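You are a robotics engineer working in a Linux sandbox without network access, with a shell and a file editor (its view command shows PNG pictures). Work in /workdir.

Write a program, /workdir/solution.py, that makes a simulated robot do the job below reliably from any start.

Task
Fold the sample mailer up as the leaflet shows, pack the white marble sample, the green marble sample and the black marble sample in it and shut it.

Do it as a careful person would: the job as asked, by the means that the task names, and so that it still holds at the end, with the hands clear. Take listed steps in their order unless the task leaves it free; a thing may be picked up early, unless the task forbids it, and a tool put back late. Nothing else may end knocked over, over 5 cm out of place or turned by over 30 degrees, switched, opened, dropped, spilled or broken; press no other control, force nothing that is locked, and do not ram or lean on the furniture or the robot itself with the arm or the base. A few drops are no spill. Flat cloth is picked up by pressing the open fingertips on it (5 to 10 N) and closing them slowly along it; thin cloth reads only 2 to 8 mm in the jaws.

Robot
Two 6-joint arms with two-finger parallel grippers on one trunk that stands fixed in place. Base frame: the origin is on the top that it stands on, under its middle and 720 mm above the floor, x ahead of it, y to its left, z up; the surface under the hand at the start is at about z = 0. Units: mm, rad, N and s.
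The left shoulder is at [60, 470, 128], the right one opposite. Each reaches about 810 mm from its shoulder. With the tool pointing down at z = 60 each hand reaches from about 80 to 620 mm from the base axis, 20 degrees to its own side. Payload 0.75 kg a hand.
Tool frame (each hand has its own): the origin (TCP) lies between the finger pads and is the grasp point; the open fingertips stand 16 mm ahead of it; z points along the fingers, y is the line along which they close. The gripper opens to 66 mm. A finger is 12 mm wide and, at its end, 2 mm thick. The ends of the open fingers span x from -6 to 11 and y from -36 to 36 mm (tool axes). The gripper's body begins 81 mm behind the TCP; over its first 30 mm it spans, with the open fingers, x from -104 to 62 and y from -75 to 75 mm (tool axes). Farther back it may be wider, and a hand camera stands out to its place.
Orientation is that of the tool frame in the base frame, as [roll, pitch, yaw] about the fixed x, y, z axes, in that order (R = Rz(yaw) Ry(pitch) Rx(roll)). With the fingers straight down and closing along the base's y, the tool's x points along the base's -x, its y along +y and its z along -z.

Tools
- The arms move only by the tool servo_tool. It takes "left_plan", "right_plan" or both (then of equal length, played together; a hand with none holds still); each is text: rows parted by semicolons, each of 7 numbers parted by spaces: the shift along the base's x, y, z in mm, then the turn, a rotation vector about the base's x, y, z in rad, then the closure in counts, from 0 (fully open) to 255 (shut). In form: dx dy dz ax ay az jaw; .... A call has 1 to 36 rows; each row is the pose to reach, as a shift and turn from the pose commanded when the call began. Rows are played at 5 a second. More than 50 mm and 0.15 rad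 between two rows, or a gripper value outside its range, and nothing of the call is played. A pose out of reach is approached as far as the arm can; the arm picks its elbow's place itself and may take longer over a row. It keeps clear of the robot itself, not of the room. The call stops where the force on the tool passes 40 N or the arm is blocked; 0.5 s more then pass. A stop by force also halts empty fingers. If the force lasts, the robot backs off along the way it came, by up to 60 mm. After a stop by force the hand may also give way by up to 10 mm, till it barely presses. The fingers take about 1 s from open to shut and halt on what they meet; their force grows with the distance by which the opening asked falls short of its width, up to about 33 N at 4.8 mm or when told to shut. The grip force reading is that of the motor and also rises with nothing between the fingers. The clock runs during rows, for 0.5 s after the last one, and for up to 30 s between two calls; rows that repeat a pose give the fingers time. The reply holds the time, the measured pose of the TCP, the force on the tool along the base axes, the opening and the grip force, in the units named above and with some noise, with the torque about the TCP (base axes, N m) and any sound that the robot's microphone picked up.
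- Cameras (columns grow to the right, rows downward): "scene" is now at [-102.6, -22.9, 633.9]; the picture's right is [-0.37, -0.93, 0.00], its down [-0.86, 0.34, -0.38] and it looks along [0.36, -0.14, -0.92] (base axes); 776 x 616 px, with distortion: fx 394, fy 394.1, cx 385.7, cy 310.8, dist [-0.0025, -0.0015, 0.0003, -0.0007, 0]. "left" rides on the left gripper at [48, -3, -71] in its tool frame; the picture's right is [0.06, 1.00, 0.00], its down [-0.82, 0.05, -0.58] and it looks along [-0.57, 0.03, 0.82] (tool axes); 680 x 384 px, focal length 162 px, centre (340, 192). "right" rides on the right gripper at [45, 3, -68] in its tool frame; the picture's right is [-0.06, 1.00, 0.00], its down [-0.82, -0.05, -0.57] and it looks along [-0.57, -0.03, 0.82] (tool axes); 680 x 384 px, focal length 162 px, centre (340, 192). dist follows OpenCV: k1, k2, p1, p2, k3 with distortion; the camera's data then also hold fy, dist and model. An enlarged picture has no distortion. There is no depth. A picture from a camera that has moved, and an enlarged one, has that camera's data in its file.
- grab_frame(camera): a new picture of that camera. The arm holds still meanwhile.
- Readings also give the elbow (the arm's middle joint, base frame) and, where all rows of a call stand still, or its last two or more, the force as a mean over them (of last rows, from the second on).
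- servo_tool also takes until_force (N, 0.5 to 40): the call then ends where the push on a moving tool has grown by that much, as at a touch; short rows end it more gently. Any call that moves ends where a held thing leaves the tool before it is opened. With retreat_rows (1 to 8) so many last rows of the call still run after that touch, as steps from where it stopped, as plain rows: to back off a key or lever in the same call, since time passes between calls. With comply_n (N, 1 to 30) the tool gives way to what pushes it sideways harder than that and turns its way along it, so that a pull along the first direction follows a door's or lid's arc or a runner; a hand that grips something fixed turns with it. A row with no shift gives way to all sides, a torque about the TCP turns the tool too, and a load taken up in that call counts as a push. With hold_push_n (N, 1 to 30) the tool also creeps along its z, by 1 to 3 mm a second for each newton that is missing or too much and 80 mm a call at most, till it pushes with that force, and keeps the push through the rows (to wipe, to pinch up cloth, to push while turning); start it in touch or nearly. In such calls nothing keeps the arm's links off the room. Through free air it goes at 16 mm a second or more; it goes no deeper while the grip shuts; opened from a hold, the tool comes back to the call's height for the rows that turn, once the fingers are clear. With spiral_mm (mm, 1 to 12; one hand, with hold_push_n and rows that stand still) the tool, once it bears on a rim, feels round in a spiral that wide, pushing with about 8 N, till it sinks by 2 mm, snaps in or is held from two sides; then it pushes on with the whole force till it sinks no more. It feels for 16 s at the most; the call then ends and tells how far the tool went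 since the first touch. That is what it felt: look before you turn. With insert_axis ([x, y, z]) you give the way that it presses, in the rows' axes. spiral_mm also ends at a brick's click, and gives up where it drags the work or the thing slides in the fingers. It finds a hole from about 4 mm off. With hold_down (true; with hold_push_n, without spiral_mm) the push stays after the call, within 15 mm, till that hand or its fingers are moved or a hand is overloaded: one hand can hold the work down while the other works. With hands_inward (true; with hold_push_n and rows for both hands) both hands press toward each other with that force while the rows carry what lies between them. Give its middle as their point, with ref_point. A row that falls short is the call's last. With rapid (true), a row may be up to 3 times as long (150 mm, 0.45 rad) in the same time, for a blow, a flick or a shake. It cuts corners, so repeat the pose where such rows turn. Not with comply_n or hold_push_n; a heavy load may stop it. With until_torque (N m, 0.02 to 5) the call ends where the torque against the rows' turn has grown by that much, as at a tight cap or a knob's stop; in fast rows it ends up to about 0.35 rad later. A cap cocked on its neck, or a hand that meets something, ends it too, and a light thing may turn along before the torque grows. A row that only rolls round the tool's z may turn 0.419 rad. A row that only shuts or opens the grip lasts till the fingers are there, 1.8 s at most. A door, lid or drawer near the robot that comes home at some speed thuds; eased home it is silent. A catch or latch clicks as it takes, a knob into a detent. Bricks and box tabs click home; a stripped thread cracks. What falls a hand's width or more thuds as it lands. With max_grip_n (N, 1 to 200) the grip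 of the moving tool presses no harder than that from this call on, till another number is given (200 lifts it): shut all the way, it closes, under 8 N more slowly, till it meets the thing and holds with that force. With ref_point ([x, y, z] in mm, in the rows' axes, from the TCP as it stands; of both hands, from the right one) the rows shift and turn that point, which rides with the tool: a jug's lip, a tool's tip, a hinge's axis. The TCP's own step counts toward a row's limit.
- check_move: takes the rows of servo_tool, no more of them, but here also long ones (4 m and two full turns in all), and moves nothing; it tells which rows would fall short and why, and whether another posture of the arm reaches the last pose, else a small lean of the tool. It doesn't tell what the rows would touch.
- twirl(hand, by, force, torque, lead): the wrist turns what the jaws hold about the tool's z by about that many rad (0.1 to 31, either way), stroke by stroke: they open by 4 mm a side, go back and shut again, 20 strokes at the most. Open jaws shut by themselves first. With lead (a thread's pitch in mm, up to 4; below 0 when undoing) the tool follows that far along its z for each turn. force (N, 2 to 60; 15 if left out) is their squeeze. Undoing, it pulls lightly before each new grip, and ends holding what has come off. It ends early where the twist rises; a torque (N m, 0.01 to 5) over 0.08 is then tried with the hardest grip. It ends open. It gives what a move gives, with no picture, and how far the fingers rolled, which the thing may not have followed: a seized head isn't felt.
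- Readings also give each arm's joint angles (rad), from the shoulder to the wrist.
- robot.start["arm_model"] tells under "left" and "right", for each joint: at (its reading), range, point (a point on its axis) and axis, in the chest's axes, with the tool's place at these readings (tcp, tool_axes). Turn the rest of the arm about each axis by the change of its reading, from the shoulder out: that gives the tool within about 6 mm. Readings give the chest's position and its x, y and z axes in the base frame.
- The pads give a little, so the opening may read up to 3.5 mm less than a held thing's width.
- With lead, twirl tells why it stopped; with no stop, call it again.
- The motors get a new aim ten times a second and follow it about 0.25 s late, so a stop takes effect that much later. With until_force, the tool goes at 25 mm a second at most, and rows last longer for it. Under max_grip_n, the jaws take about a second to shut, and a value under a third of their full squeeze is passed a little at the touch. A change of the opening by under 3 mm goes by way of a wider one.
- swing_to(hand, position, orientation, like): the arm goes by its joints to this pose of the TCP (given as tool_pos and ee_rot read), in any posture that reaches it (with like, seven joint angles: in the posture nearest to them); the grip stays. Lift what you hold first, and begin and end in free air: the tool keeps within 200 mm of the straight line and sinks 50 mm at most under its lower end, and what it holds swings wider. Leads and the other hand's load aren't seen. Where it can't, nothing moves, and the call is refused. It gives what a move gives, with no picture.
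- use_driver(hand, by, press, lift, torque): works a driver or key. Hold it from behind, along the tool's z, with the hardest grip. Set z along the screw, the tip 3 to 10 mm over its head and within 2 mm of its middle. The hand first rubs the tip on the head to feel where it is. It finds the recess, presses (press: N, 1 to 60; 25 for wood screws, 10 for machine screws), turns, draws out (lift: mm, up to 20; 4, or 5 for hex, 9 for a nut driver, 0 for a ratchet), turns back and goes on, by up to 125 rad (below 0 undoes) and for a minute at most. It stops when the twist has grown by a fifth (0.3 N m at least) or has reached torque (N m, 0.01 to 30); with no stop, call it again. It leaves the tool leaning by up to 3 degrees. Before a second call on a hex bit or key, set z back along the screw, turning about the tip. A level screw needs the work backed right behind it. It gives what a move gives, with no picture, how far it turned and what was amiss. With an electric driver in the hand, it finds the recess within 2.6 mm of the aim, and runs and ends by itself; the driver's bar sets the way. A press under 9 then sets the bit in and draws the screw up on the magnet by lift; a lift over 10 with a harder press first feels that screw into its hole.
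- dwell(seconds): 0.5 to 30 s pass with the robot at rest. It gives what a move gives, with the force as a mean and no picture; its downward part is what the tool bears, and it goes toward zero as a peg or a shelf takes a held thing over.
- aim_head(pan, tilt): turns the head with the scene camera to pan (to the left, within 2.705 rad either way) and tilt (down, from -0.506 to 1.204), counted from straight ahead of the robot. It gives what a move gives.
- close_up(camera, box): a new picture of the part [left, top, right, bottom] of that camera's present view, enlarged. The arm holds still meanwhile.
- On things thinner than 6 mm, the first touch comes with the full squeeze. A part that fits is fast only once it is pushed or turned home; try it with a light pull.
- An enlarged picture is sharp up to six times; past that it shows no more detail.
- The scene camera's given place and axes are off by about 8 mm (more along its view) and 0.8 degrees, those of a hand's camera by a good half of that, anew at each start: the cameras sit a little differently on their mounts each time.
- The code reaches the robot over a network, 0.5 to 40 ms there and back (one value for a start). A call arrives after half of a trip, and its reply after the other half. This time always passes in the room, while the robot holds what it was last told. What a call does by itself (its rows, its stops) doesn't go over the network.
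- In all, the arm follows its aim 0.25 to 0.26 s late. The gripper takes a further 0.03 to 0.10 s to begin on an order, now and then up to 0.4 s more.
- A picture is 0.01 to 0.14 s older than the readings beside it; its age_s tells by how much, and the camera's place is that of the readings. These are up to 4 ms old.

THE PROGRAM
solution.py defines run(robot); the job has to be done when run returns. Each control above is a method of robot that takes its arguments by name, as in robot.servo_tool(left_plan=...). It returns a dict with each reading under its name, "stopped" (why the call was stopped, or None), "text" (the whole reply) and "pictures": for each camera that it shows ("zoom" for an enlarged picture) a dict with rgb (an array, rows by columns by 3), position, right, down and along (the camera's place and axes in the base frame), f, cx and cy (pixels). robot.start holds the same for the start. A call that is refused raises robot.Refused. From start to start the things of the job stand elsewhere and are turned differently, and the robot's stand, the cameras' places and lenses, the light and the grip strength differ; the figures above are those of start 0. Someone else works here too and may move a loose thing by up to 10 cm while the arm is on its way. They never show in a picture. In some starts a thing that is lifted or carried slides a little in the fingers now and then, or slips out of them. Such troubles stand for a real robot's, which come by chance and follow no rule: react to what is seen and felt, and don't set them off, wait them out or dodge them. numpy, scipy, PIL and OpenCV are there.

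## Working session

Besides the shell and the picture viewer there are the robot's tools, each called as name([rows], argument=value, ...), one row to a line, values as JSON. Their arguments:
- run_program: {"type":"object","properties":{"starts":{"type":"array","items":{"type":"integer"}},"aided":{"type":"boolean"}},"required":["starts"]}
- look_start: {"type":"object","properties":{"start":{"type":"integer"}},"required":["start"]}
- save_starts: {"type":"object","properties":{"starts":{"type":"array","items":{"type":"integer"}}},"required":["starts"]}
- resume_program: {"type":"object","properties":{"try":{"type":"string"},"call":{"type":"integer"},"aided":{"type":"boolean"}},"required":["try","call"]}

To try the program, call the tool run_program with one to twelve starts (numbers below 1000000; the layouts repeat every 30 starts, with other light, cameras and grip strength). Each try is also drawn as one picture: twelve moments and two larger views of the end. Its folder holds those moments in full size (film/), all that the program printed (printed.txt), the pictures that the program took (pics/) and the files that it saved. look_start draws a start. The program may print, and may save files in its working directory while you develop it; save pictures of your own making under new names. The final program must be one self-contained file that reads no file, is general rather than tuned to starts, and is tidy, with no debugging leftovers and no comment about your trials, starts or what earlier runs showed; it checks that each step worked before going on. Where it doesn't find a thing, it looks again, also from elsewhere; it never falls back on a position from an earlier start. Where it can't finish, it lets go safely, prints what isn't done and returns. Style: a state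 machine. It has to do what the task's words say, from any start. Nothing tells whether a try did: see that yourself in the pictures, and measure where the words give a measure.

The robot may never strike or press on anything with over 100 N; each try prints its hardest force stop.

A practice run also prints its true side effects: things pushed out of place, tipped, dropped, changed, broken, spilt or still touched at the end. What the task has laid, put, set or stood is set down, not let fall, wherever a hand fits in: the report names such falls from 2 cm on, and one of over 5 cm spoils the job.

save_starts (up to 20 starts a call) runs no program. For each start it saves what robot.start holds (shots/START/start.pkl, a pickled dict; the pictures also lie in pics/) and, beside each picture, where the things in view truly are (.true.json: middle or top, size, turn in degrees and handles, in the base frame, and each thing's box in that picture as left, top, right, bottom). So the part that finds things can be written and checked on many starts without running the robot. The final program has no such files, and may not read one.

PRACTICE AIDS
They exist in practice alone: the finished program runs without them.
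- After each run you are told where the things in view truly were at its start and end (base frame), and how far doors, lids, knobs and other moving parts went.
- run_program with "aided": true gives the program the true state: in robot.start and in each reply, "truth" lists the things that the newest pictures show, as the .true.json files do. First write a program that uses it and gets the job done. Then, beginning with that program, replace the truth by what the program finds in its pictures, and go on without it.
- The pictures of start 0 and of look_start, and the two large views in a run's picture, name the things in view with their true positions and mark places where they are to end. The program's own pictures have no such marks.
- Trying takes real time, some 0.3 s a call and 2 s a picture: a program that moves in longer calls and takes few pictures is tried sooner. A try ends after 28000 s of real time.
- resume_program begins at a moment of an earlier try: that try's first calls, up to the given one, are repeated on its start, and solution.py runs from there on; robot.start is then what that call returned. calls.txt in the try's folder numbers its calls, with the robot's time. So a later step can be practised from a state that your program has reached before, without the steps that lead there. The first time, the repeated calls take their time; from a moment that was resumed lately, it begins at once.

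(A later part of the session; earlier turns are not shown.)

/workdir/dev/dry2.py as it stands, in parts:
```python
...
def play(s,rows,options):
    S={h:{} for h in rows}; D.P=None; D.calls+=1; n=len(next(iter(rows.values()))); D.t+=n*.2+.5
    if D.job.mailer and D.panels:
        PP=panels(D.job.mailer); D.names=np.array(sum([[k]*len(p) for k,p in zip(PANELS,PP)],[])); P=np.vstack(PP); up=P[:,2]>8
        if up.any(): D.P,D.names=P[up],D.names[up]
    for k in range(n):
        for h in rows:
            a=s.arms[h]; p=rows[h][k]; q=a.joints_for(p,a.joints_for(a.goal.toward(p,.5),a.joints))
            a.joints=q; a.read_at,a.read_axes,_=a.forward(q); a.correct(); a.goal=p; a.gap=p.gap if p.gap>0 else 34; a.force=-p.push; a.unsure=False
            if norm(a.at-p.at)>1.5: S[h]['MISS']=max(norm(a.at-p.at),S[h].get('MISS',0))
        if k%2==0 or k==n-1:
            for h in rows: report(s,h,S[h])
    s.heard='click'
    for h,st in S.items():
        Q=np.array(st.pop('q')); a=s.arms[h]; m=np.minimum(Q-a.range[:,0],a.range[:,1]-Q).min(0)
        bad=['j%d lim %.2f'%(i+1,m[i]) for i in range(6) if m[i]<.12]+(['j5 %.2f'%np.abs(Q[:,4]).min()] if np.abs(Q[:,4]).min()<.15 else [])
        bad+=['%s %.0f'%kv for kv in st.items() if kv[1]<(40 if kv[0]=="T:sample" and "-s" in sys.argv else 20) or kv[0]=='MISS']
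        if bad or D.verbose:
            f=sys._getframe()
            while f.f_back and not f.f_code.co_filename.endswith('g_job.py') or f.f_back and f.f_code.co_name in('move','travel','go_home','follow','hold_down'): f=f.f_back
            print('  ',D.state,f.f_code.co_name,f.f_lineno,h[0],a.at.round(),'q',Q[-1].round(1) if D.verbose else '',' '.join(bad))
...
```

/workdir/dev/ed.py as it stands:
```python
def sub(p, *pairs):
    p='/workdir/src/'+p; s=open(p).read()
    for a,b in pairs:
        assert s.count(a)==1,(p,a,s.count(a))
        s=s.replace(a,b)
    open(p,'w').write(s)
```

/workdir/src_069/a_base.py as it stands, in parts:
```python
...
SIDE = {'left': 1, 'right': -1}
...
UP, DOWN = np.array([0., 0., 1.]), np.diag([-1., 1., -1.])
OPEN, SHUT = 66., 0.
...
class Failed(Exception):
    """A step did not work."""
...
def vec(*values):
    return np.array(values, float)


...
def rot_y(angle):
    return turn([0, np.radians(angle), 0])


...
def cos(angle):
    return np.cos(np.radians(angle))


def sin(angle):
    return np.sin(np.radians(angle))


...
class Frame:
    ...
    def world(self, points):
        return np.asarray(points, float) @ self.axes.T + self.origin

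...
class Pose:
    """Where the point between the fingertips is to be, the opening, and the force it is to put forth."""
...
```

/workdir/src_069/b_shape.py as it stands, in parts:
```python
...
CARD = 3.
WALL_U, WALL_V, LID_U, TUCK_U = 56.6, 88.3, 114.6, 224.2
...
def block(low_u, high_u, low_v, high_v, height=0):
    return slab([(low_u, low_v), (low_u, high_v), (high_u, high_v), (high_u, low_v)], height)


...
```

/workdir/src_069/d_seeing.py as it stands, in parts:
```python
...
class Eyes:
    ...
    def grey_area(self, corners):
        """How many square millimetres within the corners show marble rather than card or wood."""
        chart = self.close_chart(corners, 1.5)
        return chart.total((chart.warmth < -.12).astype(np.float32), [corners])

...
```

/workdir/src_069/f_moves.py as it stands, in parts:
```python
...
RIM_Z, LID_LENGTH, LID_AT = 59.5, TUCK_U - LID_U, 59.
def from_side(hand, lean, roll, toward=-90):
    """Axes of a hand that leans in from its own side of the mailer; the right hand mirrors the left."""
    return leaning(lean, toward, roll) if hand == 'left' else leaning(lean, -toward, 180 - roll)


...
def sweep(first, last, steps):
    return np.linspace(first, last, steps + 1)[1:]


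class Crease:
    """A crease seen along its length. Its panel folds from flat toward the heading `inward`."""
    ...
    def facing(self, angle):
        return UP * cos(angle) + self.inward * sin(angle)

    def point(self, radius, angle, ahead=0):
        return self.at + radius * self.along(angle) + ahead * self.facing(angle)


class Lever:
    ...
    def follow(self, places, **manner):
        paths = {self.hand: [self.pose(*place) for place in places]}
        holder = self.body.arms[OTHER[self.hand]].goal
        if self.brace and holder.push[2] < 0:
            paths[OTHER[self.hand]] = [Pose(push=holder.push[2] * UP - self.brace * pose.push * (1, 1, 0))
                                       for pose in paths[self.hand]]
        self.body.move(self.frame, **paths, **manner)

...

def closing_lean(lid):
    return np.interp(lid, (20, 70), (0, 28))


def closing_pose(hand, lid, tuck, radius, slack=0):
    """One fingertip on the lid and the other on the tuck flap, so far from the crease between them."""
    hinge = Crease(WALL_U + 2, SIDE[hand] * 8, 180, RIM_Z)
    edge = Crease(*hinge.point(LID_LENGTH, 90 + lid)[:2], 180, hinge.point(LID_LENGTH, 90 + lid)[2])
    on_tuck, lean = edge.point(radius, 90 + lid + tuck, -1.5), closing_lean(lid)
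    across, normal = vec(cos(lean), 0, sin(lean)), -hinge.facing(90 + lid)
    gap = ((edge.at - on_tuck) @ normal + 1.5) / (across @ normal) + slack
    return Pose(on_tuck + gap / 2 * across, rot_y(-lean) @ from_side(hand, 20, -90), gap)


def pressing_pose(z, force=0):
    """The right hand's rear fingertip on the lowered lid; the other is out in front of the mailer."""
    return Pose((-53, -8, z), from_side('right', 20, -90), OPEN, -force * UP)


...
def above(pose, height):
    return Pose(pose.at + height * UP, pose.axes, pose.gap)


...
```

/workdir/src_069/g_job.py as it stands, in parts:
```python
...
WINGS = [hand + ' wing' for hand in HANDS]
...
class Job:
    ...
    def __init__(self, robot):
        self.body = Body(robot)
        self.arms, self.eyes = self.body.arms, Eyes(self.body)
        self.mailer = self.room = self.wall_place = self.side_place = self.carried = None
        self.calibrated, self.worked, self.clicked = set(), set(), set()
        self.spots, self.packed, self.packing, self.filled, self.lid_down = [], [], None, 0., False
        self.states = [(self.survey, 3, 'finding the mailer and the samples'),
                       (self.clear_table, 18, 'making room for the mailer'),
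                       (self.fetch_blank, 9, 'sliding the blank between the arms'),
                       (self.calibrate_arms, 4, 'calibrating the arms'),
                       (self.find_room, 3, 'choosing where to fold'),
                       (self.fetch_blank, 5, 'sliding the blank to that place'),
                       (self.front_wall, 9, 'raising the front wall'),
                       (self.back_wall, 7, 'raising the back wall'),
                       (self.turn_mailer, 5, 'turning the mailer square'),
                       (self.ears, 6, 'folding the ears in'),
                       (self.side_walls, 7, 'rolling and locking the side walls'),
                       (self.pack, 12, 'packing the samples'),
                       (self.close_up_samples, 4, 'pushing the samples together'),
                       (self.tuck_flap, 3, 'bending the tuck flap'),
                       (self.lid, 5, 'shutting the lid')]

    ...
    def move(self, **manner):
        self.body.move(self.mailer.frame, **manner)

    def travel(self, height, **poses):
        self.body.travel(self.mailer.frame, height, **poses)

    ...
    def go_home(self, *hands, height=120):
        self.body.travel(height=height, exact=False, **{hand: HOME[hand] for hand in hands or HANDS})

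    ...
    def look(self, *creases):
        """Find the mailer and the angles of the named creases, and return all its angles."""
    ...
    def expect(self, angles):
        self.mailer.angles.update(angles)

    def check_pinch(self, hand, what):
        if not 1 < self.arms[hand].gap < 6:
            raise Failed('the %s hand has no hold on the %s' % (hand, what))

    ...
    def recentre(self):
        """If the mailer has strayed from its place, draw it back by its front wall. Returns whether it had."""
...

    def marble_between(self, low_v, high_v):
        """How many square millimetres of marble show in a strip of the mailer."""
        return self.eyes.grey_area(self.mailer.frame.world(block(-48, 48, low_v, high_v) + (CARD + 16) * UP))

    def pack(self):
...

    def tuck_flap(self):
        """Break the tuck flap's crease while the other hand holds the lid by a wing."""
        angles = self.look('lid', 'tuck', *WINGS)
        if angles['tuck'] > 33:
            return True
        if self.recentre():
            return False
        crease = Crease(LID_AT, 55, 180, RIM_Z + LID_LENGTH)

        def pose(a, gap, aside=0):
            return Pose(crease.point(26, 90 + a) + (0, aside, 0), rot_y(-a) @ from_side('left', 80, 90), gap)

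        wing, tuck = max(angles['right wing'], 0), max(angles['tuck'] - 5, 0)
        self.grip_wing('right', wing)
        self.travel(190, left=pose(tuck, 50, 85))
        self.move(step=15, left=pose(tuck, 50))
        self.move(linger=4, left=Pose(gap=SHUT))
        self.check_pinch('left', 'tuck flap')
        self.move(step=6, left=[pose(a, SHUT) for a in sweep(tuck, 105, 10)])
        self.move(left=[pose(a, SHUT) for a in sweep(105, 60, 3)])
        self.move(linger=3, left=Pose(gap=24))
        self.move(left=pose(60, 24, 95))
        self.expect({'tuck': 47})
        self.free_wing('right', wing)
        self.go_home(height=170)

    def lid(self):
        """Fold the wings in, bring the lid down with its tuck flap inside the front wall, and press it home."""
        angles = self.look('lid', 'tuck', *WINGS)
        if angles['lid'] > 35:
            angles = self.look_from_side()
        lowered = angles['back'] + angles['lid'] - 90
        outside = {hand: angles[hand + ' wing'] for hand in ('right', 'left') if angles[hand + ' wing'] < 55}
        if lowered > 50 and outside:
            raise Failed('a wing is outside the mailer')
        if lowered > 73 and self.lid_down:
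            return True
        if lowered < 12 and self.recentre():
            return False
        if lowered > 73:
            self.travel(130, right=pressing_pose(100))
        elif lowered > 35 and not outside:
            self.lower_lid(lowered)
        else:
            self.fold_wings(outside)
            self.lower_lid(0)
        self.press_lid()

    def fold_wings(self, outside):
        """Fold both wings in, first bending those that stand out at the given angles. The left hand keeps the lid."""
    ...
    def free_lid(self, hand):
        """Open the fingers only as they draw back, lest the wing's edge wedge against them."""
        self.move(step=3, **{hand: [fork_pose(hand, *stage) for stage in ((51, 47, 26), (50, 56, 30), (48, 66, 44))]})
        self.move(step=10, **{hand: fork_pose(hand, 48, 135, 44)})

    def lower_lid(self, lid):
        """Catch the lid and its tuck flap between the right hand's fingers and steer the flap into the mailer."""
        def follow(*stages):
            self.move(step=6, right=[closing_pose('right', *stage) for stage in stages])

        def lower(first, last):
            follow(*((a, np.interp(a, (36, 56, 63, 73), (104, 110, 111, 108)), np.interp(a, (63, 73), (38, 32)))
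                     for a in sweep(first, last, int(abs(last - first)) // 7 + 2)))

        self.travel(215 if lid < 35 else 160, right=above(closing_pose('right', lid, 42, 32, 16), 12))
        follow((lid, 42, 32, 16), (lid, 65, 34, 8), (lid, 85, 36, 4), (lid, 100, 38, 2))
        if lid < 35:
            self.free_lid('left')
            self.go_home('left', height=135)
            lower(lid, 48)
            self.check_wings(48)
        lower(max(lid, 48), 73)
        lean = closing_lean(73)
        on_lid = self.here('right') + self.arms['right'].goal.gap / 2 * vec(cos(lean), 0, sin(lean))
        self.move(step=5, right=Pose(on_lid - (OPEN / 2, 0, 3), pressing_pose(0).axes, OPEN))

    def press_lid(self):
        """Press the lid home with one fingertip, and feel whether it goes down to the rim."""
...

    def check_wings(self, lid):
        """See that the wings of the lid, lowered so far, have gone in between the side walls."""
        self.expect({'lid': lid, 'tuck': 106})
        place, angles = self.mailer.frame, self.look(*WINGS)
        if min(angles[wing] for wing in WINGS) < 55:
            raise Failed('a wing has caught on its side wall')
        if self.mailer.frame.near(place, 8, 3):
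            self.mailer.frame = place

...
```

```bash
cd /workdir && awk -F'[# ]' '$2>=640' runs/069_start155/log.txt | cut -c1-200 | head -60; grep -n "lower_lid\|press_lid\|free_lid" runs/069_start155/trace.txt | cut -c1-220 | head -24
```

```text
#640 t0   look (226.8 -3.8 0.9) bare 2 l=-7 t=97 lw=-3 rw=-3
#640 t0 STATE lid cpu 57
#641 t0   look (226.8 -3.8 1.0) bare 2 l=-7 t=98 lw=-4 rw=-3
#679 t0   look (223.7 -3.5 0.6) bare 0 lw=94 rw=94
#680 t0 !! press_lid:1886<lid:1831 
#680 t0 STATE lid cpu 59
#687 t0   look (202.4 -26.8 -0.7) bare 25 l=85 t=14 lw=84 rw=70
#691 t0   look (176.0 -22.8 0.5) bare 848 l=21 t=51
#714 t0   look (171.9 9.1 4.3) bare 0 lw=79 rw=93
#715 t0 !! press_lid:1886<lid:1831 
#715 t0 STATE lid cpu 62
#722 t0   look (151.4 11.1 -2.0) bare 0 l=47 t=74 lw=83 rw=84
#725 t0   look (151.5 9.6 -1.7) bare 0 l=55 t=56
#726 t0 !! press_lid:1886<lid:1831 
#726 t0 STATE lid cpu 63
#739 t0   look (170.6 13.2 1.0) bare 0 l=56 t=84 lw=89 rw=101
#743 t0   look (170.9 11.3 0.4) bare 0 l=55 t=50
#744 t0 !! press_lid:1886<lid:1831 
#744 t0 STATE lid cpu 65
#756 t0   look (190.7 14.3 2.2) bare 0 l=60 t=87 lw=82 rw=117
#760 t0   look (191.1 12.2 1.8) bare 92 l=56 t=50
#761 t0 !! press_lid:1886<lid:1831 
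#761 t0 STATE lid cpu 66
#774 t0   look (210.6 17.1 4.5) bare 0 l=59 t=4 lw=89 rw=122
#778 t0   look (211.4 14.7 4.2) bare 20 l=56 t=48
#779 t0 !! press_lid:1886<lid:1831 
#779 t0 END cpu 68
#779 t0 []
456:#641 t0 free_lid:1858<fold_wings:1847<lid:1829 | r [ 48. -66. 118.] e[-0.  0.  0.] F[0. 0. 0.] g44.0
457:#641 t0 free_lid:1859<fold_wings:1847<lid:1829 | r [  48. -135.  118.] e[ 0. -0. -0.] F[0. 0. 0.] g44.0
458:#641 t0 lower_lid:1870<lid:1830 | r [ 55.7 -29.2 215. ] e[-0. -0. -0.] F[0. 0. 0.] g37.8
459:#641 t0 lower_lid:1870<lid:1830 | r [ 57.2  -8.  205.9] e[0. 0. 0.] F[0. 0. 0.] g37.8
460:#641 t0 follow:1864<lower_lid:1871<lid:1830 | r [ 41.5  -8.  164. ] e[0. 0. 0.] F[0. 0. 0.] g41.2
461:#641 t0 free_lid:1858<lower_lid:1873<lid:1830 | l [ 48.  66. 118.] e[ 0. -0.  0.] F[0. 0. 0.] g44.0
462:#641 t0 free_lid:1859<lower_lid:1873<lid:1830 | l [ 48. 135. 118.] e[ 0.  0. -0.] F[0. 0. 0.] g44.0
463:#641 t0 lower_lid:1874<lid:1830 | l [ 10.5 403.7 200. ] e[-0. -0. -0.] F[0. 0. 0.] g44.0
464:#641 t0 follow:1864<lower_lid:1875<lid:1830 | r [-18.2  -8.  105. ] e[0. 0. 0.] F[0. 0. 0.] g45.2
465:#679 t0 look:1259<check_wings:1896<lower_lid:1876<lid:1830 close_up
466:#679 t0 follow:1864<lower_lid:1877<lid:1830 | r [-26.9  -8.   70.3] e[-0.  0. -0.] F[0. 0. 0.] g45.8
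467:#679 t0 lower_lid:1880<lid:1830 | r [-39.7  -8.   78. ] e[-0. -0. -0.] F[0. 0. 0.] g66.0
468:#679 t0 press_lid:1885<lid:1831 | r [-53.  -8.  62.] e[0. 0. 0.] F[0. 0. 5.] g66.0
469:#680 t0 press_lid:1888<lid:1831 | r [-53.  -8.  85.] e[0. 0. 0.] F[0. 0. 0.] g66.0
470:#680 t0 press_lid:1889<lid:1831 | r [-53. -60. 150.] e[0. 0. 0.] F[0. 0. 0.] g66.0
471:#680 t0 press_lid:1891<lid:1831 | r [  45.7 -417.1  230. ] e[ 0. -0.  0.] F[0. 0. 0.] g66.0
482:#691 t0 free_lid:1858<fold_wings:1847<lid:1829 | r [ 48. -66. 118.] e[-0.  0.  0.] F[0. 0. 0.] g44.0
483:#691 t0 free_lid:1859<fold_wings:1847<lid:1829 | r [  48. -135.  118.] e[ 0. -0. -0.] F[0. 0. 0.] g44.0
484:#691 t0 lower_lid:1870<lid:1830 | r [ 55.7 -29.2 215. ] e[-0. -0. -0.] F[0. 0. 0.] g37.8
485:#691 t0 lower_lid:1870<lid:1830 | r [ 57.2  -8.  205.9] e[0. 0. 0.] F[0. 0. 0.] g37.8
486:#691 t0 follow:1864<lower_lid:1871<lid:1830 | r [ 41.5  -8.  164. ] e[0. 0. 0.] F[0. 0. 0.] g41.2
487:#691 t0 free_lid:1858<lower_lid:1873<lid:1830 | l [ 48.  66. 118.] e[ 0. -0.  0.] F[0. 0. 0.] g44.0
488:#691 t0 free_lid:1859<lower_lid:1873<lid:1830 | l [ 48. 135. 118.] e[ 0. -0.  0.] F[0. 0. 0.] g44.0
489:#691 t0 lower_lid:1874<lid:1830 | l [ 22.5 427.1 200. ] e[-0. -0. -0.] F[0. 0. 0.] g44.0
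```

```bash
cd /workdir && ls runs/069_start155/pics | grep png | tail -16 | tr '\n' ' '; cat dev/replay.py | head -60; cat dev/mont.py
```

```text
676_zoom.png 677_zoom.png 696_zoom.png 697_zoom.png 737_zoom.png 745_zoom.png 749_left.png 773_zoom.png 781_zoom.png 785_left.png 799_zoom.png 803_left.png 817_zoom.png 821_left.png 835_zoom.png 839_left.png """usage: replay.py run_folder [srcdir] -- feeds a try's pictures to the program on a kinematic stand-in; writes log and marks there."""
import os,sys,pickle,json,glob
folder=os.path.abspath(sys.argv[1]); n=int(folder.split('start')[-1]); os.chdir(folder)
for f in ('log.txt','trace.txt'):
    if os.path.exists(f): os.remove(f)
exec(compile(open('solution.py').read(),'solution.py','exec'))
pics=[f for f in sorted(glob.glob('pics/*.png'),key=lambda f:int(f[5:].split('_')[0])) if not f.startswith('pics/000')]
calls=[int(l.split()[0]) for l in open('calls.txt') if 'close_up' in l or 'grab_frame' in l]
st=pickle.load(open('/workdir/shots/%d/start.pkl'%n,'rb')); mount={}
for h in HANDS:
    a=Arm(h,st); g=View(st['pictures'][h]); mount[h]=(g.at-a.read_at)@a.read_axes,a.read_axes.T@g.axes
def call(s,control,**k):
    if control not in('grab_frame','close_up'): return {'text':''}
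    if not pics: raise StopIteration
    f=pics.pop(0); cam=f.split('_')[1][:-4]; want=k['camera'] if control=='grab_frame' else 'zoom'; Body.n=calls.pop(0)-1
    if cam!=want: log('DESYNC',f,want); raise StopIteration
    p=json.load(open(f[:-4]+'.json')); p['rgb']=cv2.imread(f)[:,:,::-1].copy(); p.setdefault('f',p.get('fx'))
    if cam in HANDS:
        a=s.arms[cam]; g=View(p); a.read_axes=g.axes@mount[cam][1].T; a.read_at=g.at-a.read_axes@mount[cam][0]; a.joints=a.inverse(a.read_at,a.read_axes,a.joints); a.correct()
    return {'pictures':{cam:p},'text':''}
def play(s,rows,options):
    for h,P in rows.items():
        a=s.arms[h]
        for p in P: a.joints=a.joints_for(p,a.joints)
        a.read_at,a.read_axes,_=a.forward(a.joints); a.correct(); a.goal=p; a.gap=p.gap if p.gap>0 else 34; a.force=-p.push; a.unsure=False
    s.heard='click'
def swing(s,h,p):
    a=s.arms[h]; a.joints=a.joints_for(p,a.posture(p)); a.read_at,a.read_axes,_=a.forward(a.joints); a.correct(); a.goal=Pose(p.at,p.axes,66)
Body.call=call; Body.play=play; Body.swing=swing; Body.settle=Body.touch_down=lambda s,*h,**k:None; Job.check_pinch=Job.check_hold=lambda *a:None
exec(compile(open('/workdir/dev/dbg2.py').read(),'dbg2.py','exec'))
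class R: start=st; Refused=KeyError
run(R)
import sys,glob,cv2,numpy as np
# usage: mont.py cols scale files...
cols=int(sys.argv[1]); sc=float(sys.argv[2]); ims=[]
for f in sys.argv[3:]:
    im=cv2.imread(f)
    if ims and 0: pass
    im=cv2.resize(im,None,fx=sc,fy=sc,interpolation=cv2.INTER_AREA)
    cv2.putText(im,f.split('/')[-1][:-4],(4,16),0,.55,(0,0,255),2); ims.append(im)
H=max(i.shape[0] for i in ims);W=max(i.shape[1] for i in ims)
ims=[cv2.copyMakeBorder(i,0,H-i.shape[0],0,W-i.shape[1],0) for i in ims]
while len(ims)%cols: ims.append(ims[0]*0)
cv2.imwrite('/workdir/view/a.png',np.vstack([np.hstack(ims[k:k+cols]) for k in range(0,len(ims),cols)]))
```

```bash
cd /workdir && P=runs/069_start155/pics; python3 dev/mont.py 3 0.6 $P/697_zoom.png $P/737_zoom.png $P/745_zoom.png $P/749_left.png $P/773_zoom.png $P/781_zoom.png
```

```text
(no output)
```

View /workdir/view/a.png

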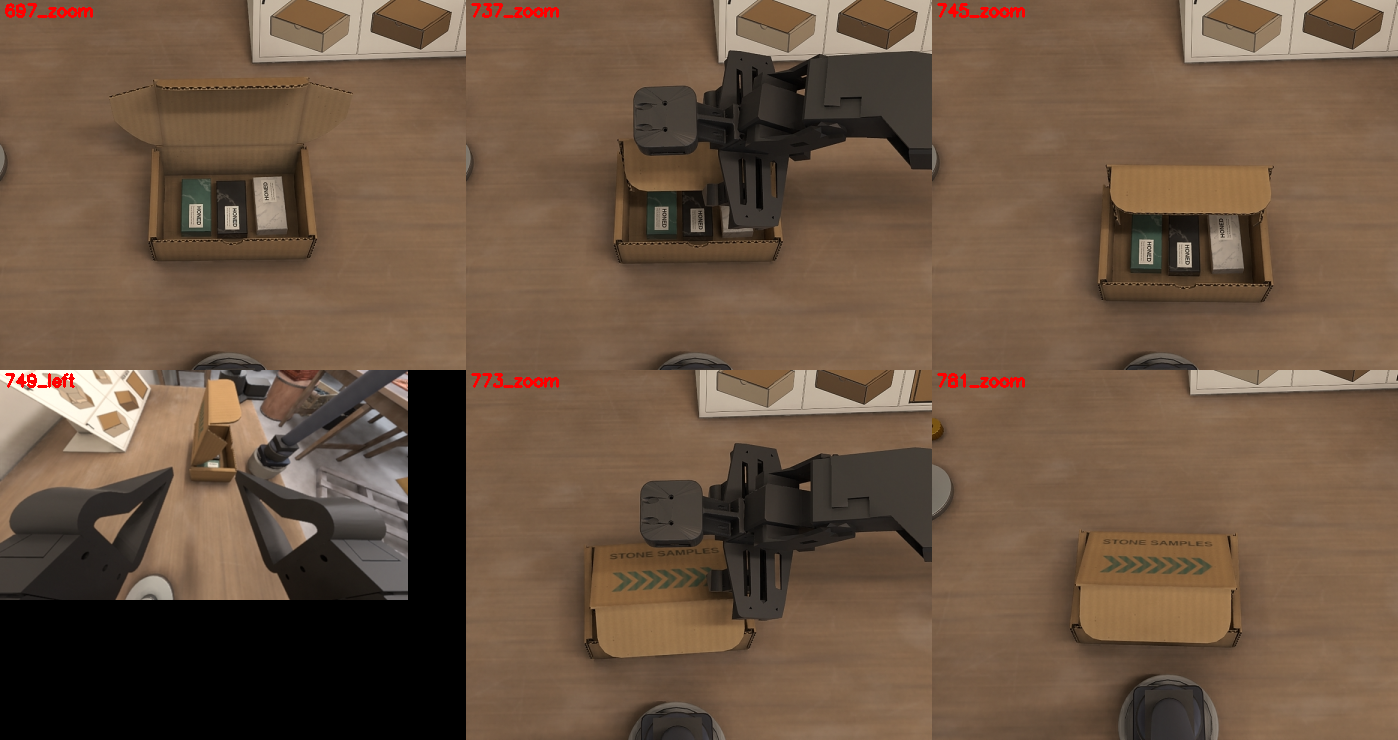

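```bash
cd /workdir && for d in runs/06[3-8]_start* ; do f=$d/trace.txt; [ -f $f ] || continue; a=$(grep "follow.*lower_lid" $f | grep "41.5" | head -1 | sed 's/.*\] e/e/'); b=$(grep "follow.*lower_lid" $f | grep -- "-18.2" | head -1| sed 's/.*\] e/e/'); [ -n "$a" ] && echo "${d#runs/} $a || $b"; done; sed -n 730,740p runs/069_start155/calls.txt | cut -c1-200
```

```text
065_start120 e[ 1.6 -1.   7.1] F[3. 3. 4.] g41.4 || e[-2.2  2.2  8.7] F[0. 2. 2.] g44.4
065_start121 e[ 2.4 -1.7  8.9] F[2. 2. 4.] g41.2 || e[-3.2  2.2  8.6] F[0. 4. 2.] g43.6
065_start122 e[ 5.8 -0.   6. ] F[3. 0. 4.] g41.0 || e[-3.3  3.8  1.8] F[-1. -1.  5.] g45.1
065_start123 e[ 3.9 -1.1  7. ] F[1. 1. 4.] g41.0 || e[-5.3  3.1  2.1] F[-0.  0.  4.] g44.1
065_start124 e[ 3.9 -2.2  8.2] F[2. 1. 4.] g41.4 || e[-1.   1.1  8.9] F[0. 2. 4.] g48.6
065_start128 e[ 2.5 -0.6  7.9] F[2. 1. 3.] g41.6 || e[-2.5  3.6  9.9] F[-1.  1.  3.] g45.1
065_start131 e[ 3.9 -2.5  7.1] F[2. 3. 4.] g41.6 || e[-6.6  2.8  3. ] F[-2. -0.  6.] g45.3
065_start133 e[ 5.5 -1.7  8. ] F[3. 2. 4.] g41.1 || e[-0.7  2.2  9.4] F[-1.  2.  5.] g43.4
065_start134 e[3.2 0.3 3.7] F[3. 3. 5.] g41.2 || e[-1.7  3.5  3.5] F[-0.  2.  4.] g45.7
065_start135 e[ 4.7 -2.3  8.6] F[2. 2. 5.] g40.9 || e[-5.5  1.9  4.5] F[-1. -0.  6.] g44.9
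065_start137 e[ 3.4 -1.4  8.9] F[2. 1. 4.] g40.6 || e[-3.5  2.7  7.2] F[0. 3. 4.] g42.8
066_start130 e[ 3.7 -0.3  9.6] F[1. 1. 5.] g40.7 || e[-4.1  3.5  4. ] F[-2. -0.  6.] g43.3
066_start132 e[ 4.4 -1.3  5.4] F[2. 1. 4.] g40.7 || e[-2.4  3.1  0.5] F[-2.  1.  4.] g48.5
066_start136 e[ 4.3 -0.1  8. ] F[2. 3. 5.] g41.8 || e[-1.6  3.3  6.8] F[-0.  2.  2.] g47.8
066_start140 e[ 3.5 -0.5  4.8] F[3. 3. 5.] g41.2 || e[-3.9  2.7 -0.3] F[-1.  2.  4.] g44.5
066_start142 e[ 3.1 -2.   8.5] F[3. 3. 4.] g41.0 || e[-0.7  2.4  8. ] F[1. 3. 3.] g39.8
066_start143 e[ 4.1 -1.2  9.2] F[ 3. -1.  4.] g41.1 || e[-5.4  3.9  2.4] F[-1.  1.  3.] g44.3
066_start144 e[ 3.5 -0.5  7. ] F[3. 3. 5.] g41.0 || e[-4.4  3.   1. ] F[-1.  0.  6.] g43.0
066_start145 e[ 4.2 -1.2  6.1] F[2. 1. 5.] g41.1 || e[-3.2  4.8 -2.3] F[-1.  1.  3.] g45.2
066_start146 e[ 3.  -1.4  6.9] F[2. 3. 4.] g41.1 || e[-4.9  3.1  3.6] F[-2.  0.  5.] g43.8
066_start147 e[2.9 0.1 6.2] F[3. 4. 4.] g40.7 || e[-3.7  2.5  2. ] F[0. 2. 2.] g44.9
066_start149 e[ 3.3 -0.4  4.9] F[3. 3. 4.] g41.0 || e[-1.3  3.7  2.3] F[-0. -0.  5.] g47.1
730 1293.4 s servo_tool
731 1296.0 s servo_tool
732 1298.2 s servo_tool
733 1300.0 s servo_tool
734 1301.7 s servo_tool
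735 1310.2 s dwell
736 1311.9 s servo_tool
737 1313.2 s servo_tool
738 1317.7 s servo_tool
739 1317.7 s close_up
740 1323.3 s servo_tool
```

```bash
cd /workdir && L=""; for s in 150 154 156 157 159 164 168 169 171 172 178; do L="$L $(ls runs/069_start$s/pics/*_zoom.png | sort -t/ -k4 -n | tail -2 | head -1)"; done; echo $L; python3 dev/mont.py 4 0.45 $L runs/069_start155/pics/737_zoom.png
```

```text
runs/069_start150/pics/753_zoom.png runs/069_start154/pics/773_zoom.png runs/069_start156/pics/742_zoom.png runs/069_start157/pics/763_zoom.png runs/069_start159/pics/728_zoom.png runs/069_start164/pics/710_zoom.png runs/069_start168/pics/722_zoom.png runs/069_start169/pics/799_zoom.png runs/069_start171/pics/866_zoom.png runs/069_start172/pics/759_zoom.png runs/069_start178/pics/764_zoom.png
```

View /workdir/view/a.png

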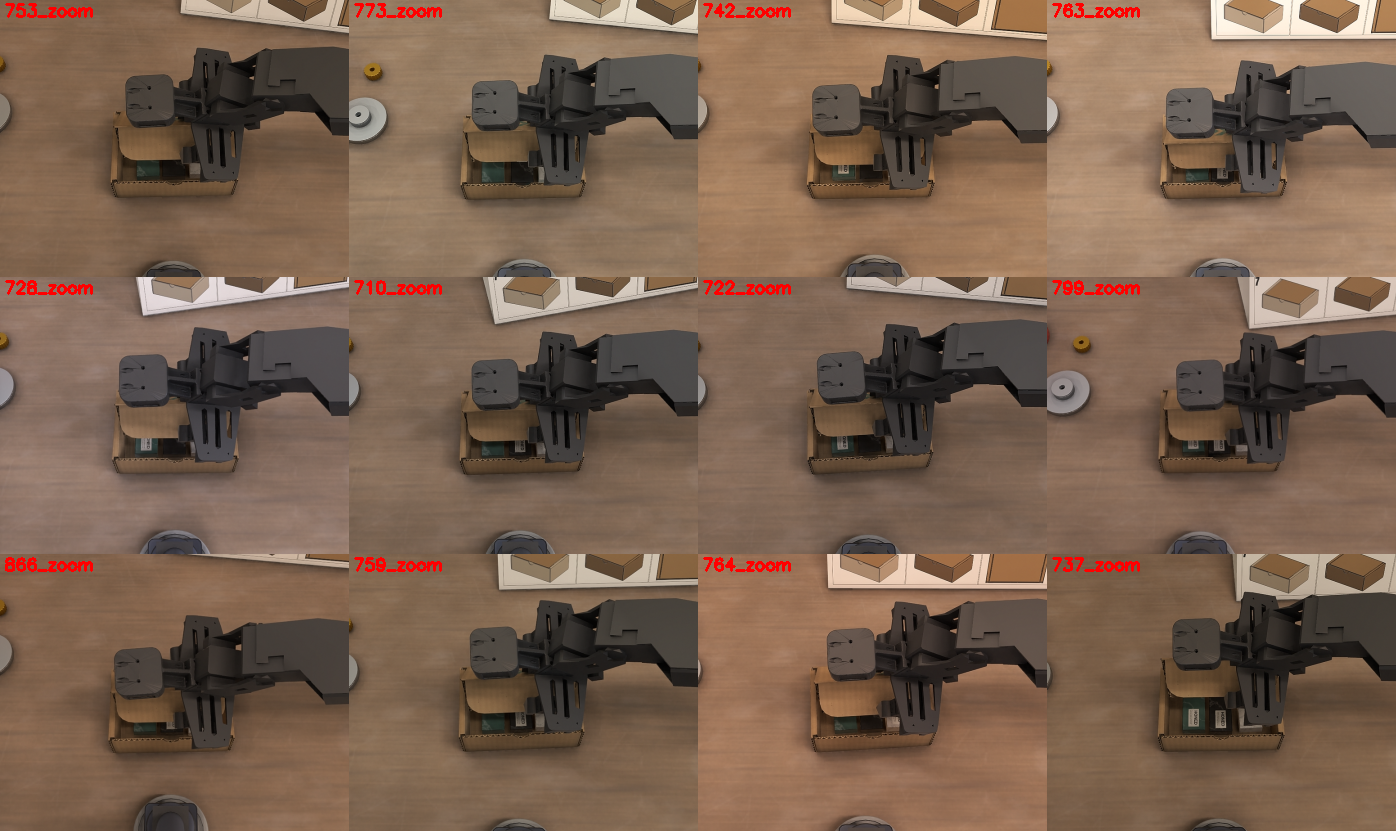

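```bash
cd /workdir/dev && cat > /tmp/e1.py <<'EOF'
from ed import sub
sub('f_moves.py',
('''def closing_lean(lid):
    return np.interp(lid, (20, 70), (0, 28))


def closing_pose(hand, lid, tuck, radius, slack=0):
    """One fingertip on the lid and the other on the tuck flap, so far from the crease between them."""
    hinge = Crease(WALL_U + 2, SIDE[hand] * 8, 180, RIM_Z)
    edge = Crease(*hinge.point(LID_LENGTH, 90 + lid)[:2], 180, hinge.point(LID_LENGTH, 90 + lid)[2])
    on_tuck, lean = edge.point(radius, 90 + lid + tuck, -1.5), closing_lean(lid)
    across, normal = vec(cos(lean), 0, sin(lean)), -hinge.facing(90 + lid)
    gap = ((edge.at - on_tuck) @ normal + 1.5) / (across @ normal) + slack
    return Pose(on_tuck + gap / 2 * across, rot_y(-lean) @ from_side(hand, 20, -90), gap)
''','''def tuck_crease(v, lid):
    """The crease between the tuck flap and the lid, which is lowered so far from upright."""
    return Crease(LID_AT - LID_LENGTH * sin(lid), v, 180, RIM_Z + LID_LENGTH * cos(lid))


def flap_pose(lid, tuck, gap, aside=0):
    """The left hand's fingers on both faces of the tuck flap, from its side."""
    return Pose(tuck_crease(55 + aside, lid).point(26, 90 + lid + tuck),
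                rot_y(-lid - tuck) @ from_side('left', 80, 90), gap)


def closing_lean(lid):
    return np.interp(lid, (0, 20, 70), (-15, 0, 28))


def closing_pose(lid, tuck, radius, slack=0):
    """One of the right hand's fingertips on the lid and the other on the tuck flap, so far from their crease."""
    crease, lean = tuck_crease(-8, lid), closing_lean(lid)
    on_tuck, across = crease.point(radius, 90 + lid + tuck, -1.5), vec(cos(lean), 0, sin(lean))
    normal = -crease.facing(90 + lid)
    gap = ((crease.at - on_tuck) @ normal + 1.5) / (across @ normal) + slack
    return Pose(on_tuck + gap / 2 * across, rot_y(-lean) @ from_side('right', 20, -90), gap)
'''))
sub('g_job.py',
('''    def marble_between(self, low_v, high_v):
        """How many square millimetres of marble show in a strip of the mailer."""
        return self.eyes.grey_area(self.mailer.frame.world(block(-48, 48, low_v, high_v) + (CARD + 16) * UP))
''','''    def marble_between(self, low_v, high_v, low_u=-48, high_u=48):
        """How many square millimetres of marble show in a strip of the mailer."""
        return self.eyes.grey_area(self.mailer.frame.world(block(low_u, high_u, low_v, high_v) + (CARD + 16) * UP))
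'''),
('''    def tuck_flap(self):
''','''    def pinch_flap(self, lid, tuck, aside):
        self.travel(190, left=flap_pose(lid, tuck, 50, aside))
        self.move(step=15, left=flap_pose(lid, tuck, 50))
        self.move(linger=4, left=Pose(gap=SHUT))
        self.check_pinch('left', 'tuck flap')

    def leave_flap(self):
        """Let the tuck flap of the upright lid go where it comes to rest."""
        self.move(linger=3, left=Pose(gap=24))
        self.move(left=flap_pose(0, 60, 24, 95))
        self.expect({'lid': 0, 'tuck': 47})

    def tuck_flap(self):
'''),
('''        crease = Crease(LID_AT, 55, 180, RIM_Z + LID_LENGTH)

        def pose(a, gap, aside=0):
            return Pose(crease.point(26, 90 + a) + (0, aside, 0), rot_y(-a) @ from_side('left', 80, 90), gap)

''',''),
('''        self.travel(190, left=pose(tuck, 50, 85))
        self.move(step=15, left=pose(tuck, 50))
        self.move(linger=4, left=Pose(gap=SHUT))
        self.check_pinch('left', 'tuck flap')
        self.move(step=6, left=[pose(a, SHUT) for a in sweep(tuck, 105, 10)])
        self.move(left=[pose(a, SHUT) for a in sweep(105, 60, 3)])
        self.move(linger=3, left=Pose(gap=24))
        self.move(left=pose(60, 24, 95))
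        self.expect({'tuck': 47})
''','''        self.pinch_flap(0, tuck, 85)
        self.move(step=6, left=[flap_pose(0, a, SHUT) for a in sweep(tuck, 105, 10)])
        self.move(left=[flap_pose(0, a, SHUT) for a in sweep(105, 60, 3)])
        self.leave_flap()
'''),
('''        angles = self.look('lid', 'tuck', *WINGS)
        if angles['lid'] > 35:
''','''        if self.mailer.angles['lid'] > 35 and self.marble_between(-76, 76) > 3000:
            self.expect({'lid': 15, 'tuck': 47})
        angles = self.look('lid', 'tuck', *WINGS)
        if angles['lid'] > 35:
'''),
('''        if lowered > 50 and outside:
            raise Failed('a wing is outside the mailer')
        if lowered > 73 and self.lid_down:
            return True
        if lowered < 12 and self.recentre():
            return False
        if lowered > 73:
            self.travel(130, right=pressing_pose(100))
        elif lowered > 35 and not outside:
            self.lower_lid(lowered)
        else:
            self.fold_wings(outside)
            self.lower_lid(0)
        self.press_lid()
''','''        if lowered > 73 and outside:
            raise Failed('a wing is outside the mailer')
        if lowered > 73 and self.lid_down:
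            return True
        if lowered > 73:
            self.travel(130, right=pressing_pose(100))
            self.press_lid()
        elif lowered > 35:
            self.reopen_lid(lowered, angles['tuck'])
        elif lowered > 12 or not self.recentre():
            self.fold_wings(outside)
            self.lower_lid()
            self.press_lid()

    def reopen_lid(self, lid, tuck):
        """Raise a lid that stands ajar by its tuck flap, to begin anew."""
        self.pinch_flap(lid, tuck, 40)
        self.move(step=6, left=[flap_pose(a, np.interp(a, (0, lid), (60, tuck)), SHUT) for a in sweep(lid, 0, 8)])
        self.leave_flap()
        self.go_home('left', height=170)
'''),
('''    def lower_lid(self, lid):
''','''    def lower_lid(self):
'''),
('''[closing_pose('right', *stage) for stage in stages]''','''[closing_pose(*stage) for stage in stages]'''),
('''sweep(first, last, int(abs(last - first)) // 7 + 2)''','''sweep(first, last, (last - first) // 7 + 2)'''),
('''        self.travel(215 if lid < 35 else 160, right=above(closing_pose('right', lid, 42, 32, 16), 12))
        follow((lid, 42, 32, 16), (lid, 65, 34, 8), (lid, 85, 36, 4), (lid, 100, 38, 2))
        if lid < 35:
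            self.free_lid('left')
            self.go_home('left', height=135)
            lower(lid, 48)
            self.check_wings(48)
        lower(max(lid, 48), 73)
''','''        self.travel(215, right=above(closing_pose(0, 42, 32, 16), 12))
        follow((0, 42, 32, 16), (0, 65, 34, 8), (0, 85, 36, 4), (0, 100, 38, 2))
        self.free_lid('left')
        self.go_home('left', height=135)
        lower(0, 48)
        self.check_lowered(48)
        lower(48, 73)
'''),
('''    def check_wings(self, lid):
        """See that the wings of the lid, lowered so far, have gone in between the side walls."""
''','''    def check_lowered(self, lid):
        """See that the lid has come down so far over the samples, with its wings between the side walls."""
        if self.marble_between(10, 60, 12, 30) > 400:
            raise Failed('the lid has slipped from the fingers')
'''),
("(self.lid, 5, 'shutting the lid')","(self.lid, 7, 'shutting the lid')"))
EOF
PYTHONPATH=. python3 /tmp/e1.py; cd ..; ./mk && cat dev/dry2.py | head -60; grep -n "def recentre" -A12 src/g_job.py
```

```text
"""usage: dry2.py [-v] [-to state] starts -- runs the final program on a kinematic stand-in and reports limits and clearances."""
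import os,sys,pickle,json,glob
for f in sorted(glob.glob('/workdir/src/[a-g]_*.py')): exec(compile(open(f).read(),f,'exec'))
from scipy.spatial import cKDTree
np.set_printoptions(precision=1,suppress=True)
def cuboid(x,y,z,d=10):
    g=np.stack(np.meshgrid(*[np.linspace(a,b,2+int(abs(b-a)/d)) for a,b in(x,y,z)],indexing='ij'),-1)
    m=np.ones(g.shape[:3],bool); m[1:-1,1:-1,1:-1]=False; return g[m]
BODY=np.vstack([cuboid((-30,30),(-75,75),(-127,-97)),cuboid((30,62),(-20,20),(-125,-87)),cuboid((-104,-30),(-25,25),(-140,-97)),cuboid((-32,32),(-32,32),(-250,-127),16)])
def fingers(gap): return np.array([(x*(6+5*min(s,65)/65),k*(gap/2+y*(2+.5*min(s,65))),-s) for s in np.arange(0,97,8.) for x in(-1,1) for y in(0,1) for k in(-1,1)])
def cloud(a): return [a.at+P@a.axes.T for P in (fingers(a.goal.gap),BODY)]
def links(a):
    q=a.joints; axes,off=np.eye(3),np.zeros(3); pts=[]
    for p,s,x in zip(a.points,a.shafts,q-a.zero):
        pts.append(axes@p+off); st=turn(s*x); off=axes@(p-st@p)+off; axes=axes@st
    return np.linspace(pts[2],pts[4],12)
class D: pass
def panels(m):
    out=[]
    for S in m.solids():
        T=S[1::2]; c=T.mean(0); E=np.vstack([np.linspace(a,b,2+int(norm(a-b)/10)) for a,b in zip(T,np.roll(T,-1,0))]); out.append(np.vstack([c+k*(E-c) for k in (1,.75,.5,.25)]))
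    return out
def report(b,h,st):
    a=b.arms[h]; F,B=cloud(a); o=b.arms[OTHER[h]]; O=np.vstack(cloud(o)); A=np.vstack([F,B])
    d={'hand':cKDTree(O).query(A,distance_upper_bound=40)[0].min(),'pole':min(np.linalg.norm(A[:,:2],axis=1).min(),np.linalg.norm(links(a)[:,:2],axis=1).min()-30)-27,'table':B[:,2].min()+12,
       'arm':cKDTree(links(o)).query(np.vstack([A[::4],links(a)]))[0].min()-35}
    if D.leaf is not None:
        P=D.leaf.local(A); d['leaflet']=np.max([(-96+np.minimum(P[:,2],265)*.5-P[:,0])*.9,np.abs(P[:,1])-210,P[:,2]-265],0).min()+10
    A2=np.vstack([A,links(a)-(0,0,35)])
    for t in D.things+[{'name':'sample','centre':(f.x,f.y),'yaw':f.yaw,'size':(70,35,16),'foot_top_z':(0,16)} for c,f in D.S.items() if c!=D.held and c not in D.job.packed]:
        P=Frame(*t['centre'][:2],t['yaw']).local(A2); sx,sy=t['size'][:2]
        side=np.linalg.norm(P[:,:2],axis=1)-sx/2 if sx==sy else np.maximum(np.abs(P[:,0])-sx/2,np.abs(P[:,1])-sy/2)
        d['T:'+t['name']]=min(d.get('T:'+t['name'],999),np.maximum(side,P[:,2]-t['foot_top_z'][1]).min()+12)
    if D.P is not None:
        x=cKDTree(B).query(D.P,distance_upper_bound=20)[0]
        if x.min()<15: d['body:'+D.names[x.argmin()]]=x.min()+13
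    for k,v in d.items(): st[k]=min(st.get(k,1e9),v)
    st.setdefault('q',[]).append(a.joints.copy())
def play(s,rows,options):
    S={h:{} for h in rows}; D.P=None; D.calls+=1; n=len(next(iter(rows.values()))); D.t+=n*.2+.5
    if D.job.mailer and D.panels:
        PP=panels(D.job.mailer); D.names=np.array(sum([[k]*len(p) for k,p in zip(PANELS,PP)],[])); P=np.vstack(PP); up=P[:,2]>8
        if up.any(): D.P,D.names=P[up],D.names[up]
    for k in range(n):
        for h in rows:
            a=s.arms[h]; p=rows[h][k]; q=a.joints_for(p,a.joints_for(a.goal.toward(p,.5),a.joints))
            a.joints=q; a.read_at,a.read_axes,_=a.forward(q); a.correct(); a.goal=p; a.gap=p.gap if p.gap>0 else 34; a.force=-p.push; a.unsure=False
            if norm(a.at-p.at)>1.5: S[h]['MISS']=max(norm(a.at-p.at),S[h].get('MISS',0))
        if k%2==0 or k==n-1:
            for h in rows: report(s,h,S[h])
    s.heard='click'
    for h,st in S.items():
        Q=np.array(st.pop('q')); a=s.arms[h]; m=np.minimum(Q-a.range[:,0],a.range[:,1]-Q).min(0)
        bad=['j%d lim %.2f'%(i+1,m[i]) for i in range(6) if m[i]<.12]+(['j5 %.2f'%np.abs(Q[:,4]).min()] if np.abs(Q[:,4]).min()<.15 else [])
        bad+=['%s %.0f'%kv for kv in st.items() if kv[1]<(40 if kv[0]=="T:sample" and "-s" in sys.argv else 20) or kv[0]=='MISS']
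        if bad or D.verbose:
            f=sys._getframe()
            while f.f_back and not f.f_code.co_filename.endswith('g_job.py') or f.f_back and f.f_code.co_name in('move','travel','go_home','follow','hold_down'): f=f.f_back
            print('  ',D.state,f.f_code.co_name,f.f_lineno,h[0],a.at.round(),'q',Q[-1].round(1) if D.verbose else '',' '.join(bad))
def swing(s,h,p):
451:    def recentre(self):
452-        """If the mailer has strayed from its place, draw it back by its front wall. Returns whether it had."""
453-        if self.mailer.frame.near(self.side_place, 25, 8):
454-            return False
455-        hand = min(HANDS, key=lambda each: self.strain(each, self.mailer.frame, front_wall_pose(each)))
456-        self.grip_front_wall(hand)
457-        self.mailer.frame = self.side_place
458-        self.move(step=10, turn_step=2, linger=1, **{hand: front_wall_pose(hand)})
459-        self.free_front_wall(hand)
460-        self.go_home(hand)
461-        return True
462-
463-    def grip_front_wall(self, hand):
```

```bash
cd /workdir/dev && cat > /tmp/e2.py <<'EOF'
from ed import sub
sub('g_job.py',
('''        if lowered > 73:
            self.travel(130''','''        if lowered > 73 or (lowered > 55 and angles['tuck'] > 75 and not outside):
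            self.travel(130'''))
EOF
PYTHONPATH=. python3 /tmp/e2.py; sed -n 60,140p dry2.py | cut -c1-260
```

```text
def swing(s,h,p):
    a=s.arms[h]; a.joints=a.joints_for(p,a.posture(p)); a.read_at,a.read_axes,_=a.forward(a.joints); a.correct(); a.goal=Pose(p.at,p.axes,66)
def touch(s,*hs,**k): pass
Body.picture=lambda s,c:D.st['pictures']['scene']; Body.play=play; Body.swing=swing; Body.settle=lambda s,*h,**k:None; Body.call=lambda s,*a,**k:{}; Body.touch_down=touch
Eyes.grey_area=lambda s,c:D.calls*100*(D.state=="pack"); Eyes.samples=lambda s,cs:{c:D.S[c] for c in cs}; Eyes.hand_chart=lambda *a:None; Eyes.level=lambda s,b:b
Job.check_pinch=lambda *a:None; Job.check_hold=lambda *a:None
def look(s,*c):
    if s.room is None: s.mailer=Mailer(D.M)
    return s.mailer.angles
Job.look=look; _pick=Job.pick; _set=Job.set_down; _slide=Job.slide; _Room=Room.__init__
def pick(s,hand,colour,frame,grip,*o):
    D.seen=frame; D.held=colour
    if D.info: print('   pick',hand,colour,frame.origin,'yaw %.0f'%frame.yaw,'z',grip.axes[:,2].round(2),'strain %.0f'%s.strain(hand,frame,grip))
    _pick(s,hand,colour,frame,grip,*o)
def set_down(s,hand,frame,*a): D.S[D.held]=frame; _set(s,hand,frame,*a); D.held=None if D.state!="pack" else D.held
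def room(s,chart,solids,arms):
    _Room(s,chart,solids,arms)
    if D.st['left_tool_pos'][1]<200:
        P=chart.places[...,:2]; s.distance[:]=np.min([100+0*P[...,0]]+[np.linalg.norm(P-t['centre'][:2],axis=2)-t['size'][0]/2 for t in D.things if t['size'][0]==t['size'][1]],0)
Job.pick=pick; Job.set_down=set_down; Room.__init__=room
def find_samples(*a): return [(1,'',D.seen)]
def hand_view(*a): return None
def place_camera(*a): return None,100
def sighting(*a): return 0
def calibrate(*a): return 0
def fit_mailer(c,m,*a): return m,0
args=sys.argv[1:]; D.verbose='-v' in args; D.info='-i' in args; D.panels='-p' in args; to=[a[3:] for a in args if a.startswith('to=')]
for n in [int(a) for a in args if a.isdigit()] or range(30):
    D.st=pickle.load(open(f'/workdir/shots/{n}/start.pkl','rb')); T=json.load(open(f'/workdir/shots/{n}/pics/000_scene.true.json')); T=T if isinstance(T,list) else T['things']
    F=lambda t,d=0:Frame(*t['centre'][:2],wrap(t['yaw']+d)); D.M=[F(t,90) for t in T if t['name']=='sample mailer'][0]; D.S=dict(zip(COLOURS,[F(t) for t in T if t['name']=='marble sample']))
    D.leaf=([F(t,90) for t in T if t['name']=='leaflet' and t['centre'][1]<0]+[None])[0]; D.calls=D.t=0; D.held=None
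    D.things=[t for t in T if 'foot_top_z' in t and not any(w in t['name'] for w in('sample','leaflet'))]
    if n==19: D.things.append({'name':'barrel lid','centre':(295,215),'size':(85,85,25),'yaw':0,'foot_top_z':(0,25)})
    class R: start=D.st; Refused=KeyError
    j=D.job=Job(R); print('start',n)
    for state,tries,_ in j.states:
        D.state=state.__name__
        for k in range(tries+1):
            if state(): break
        else: print('NOT DONE',D.state); break
        if D.state in to: break
    if D.info: print('   calls',D.calls,'t',round(D.t))
```

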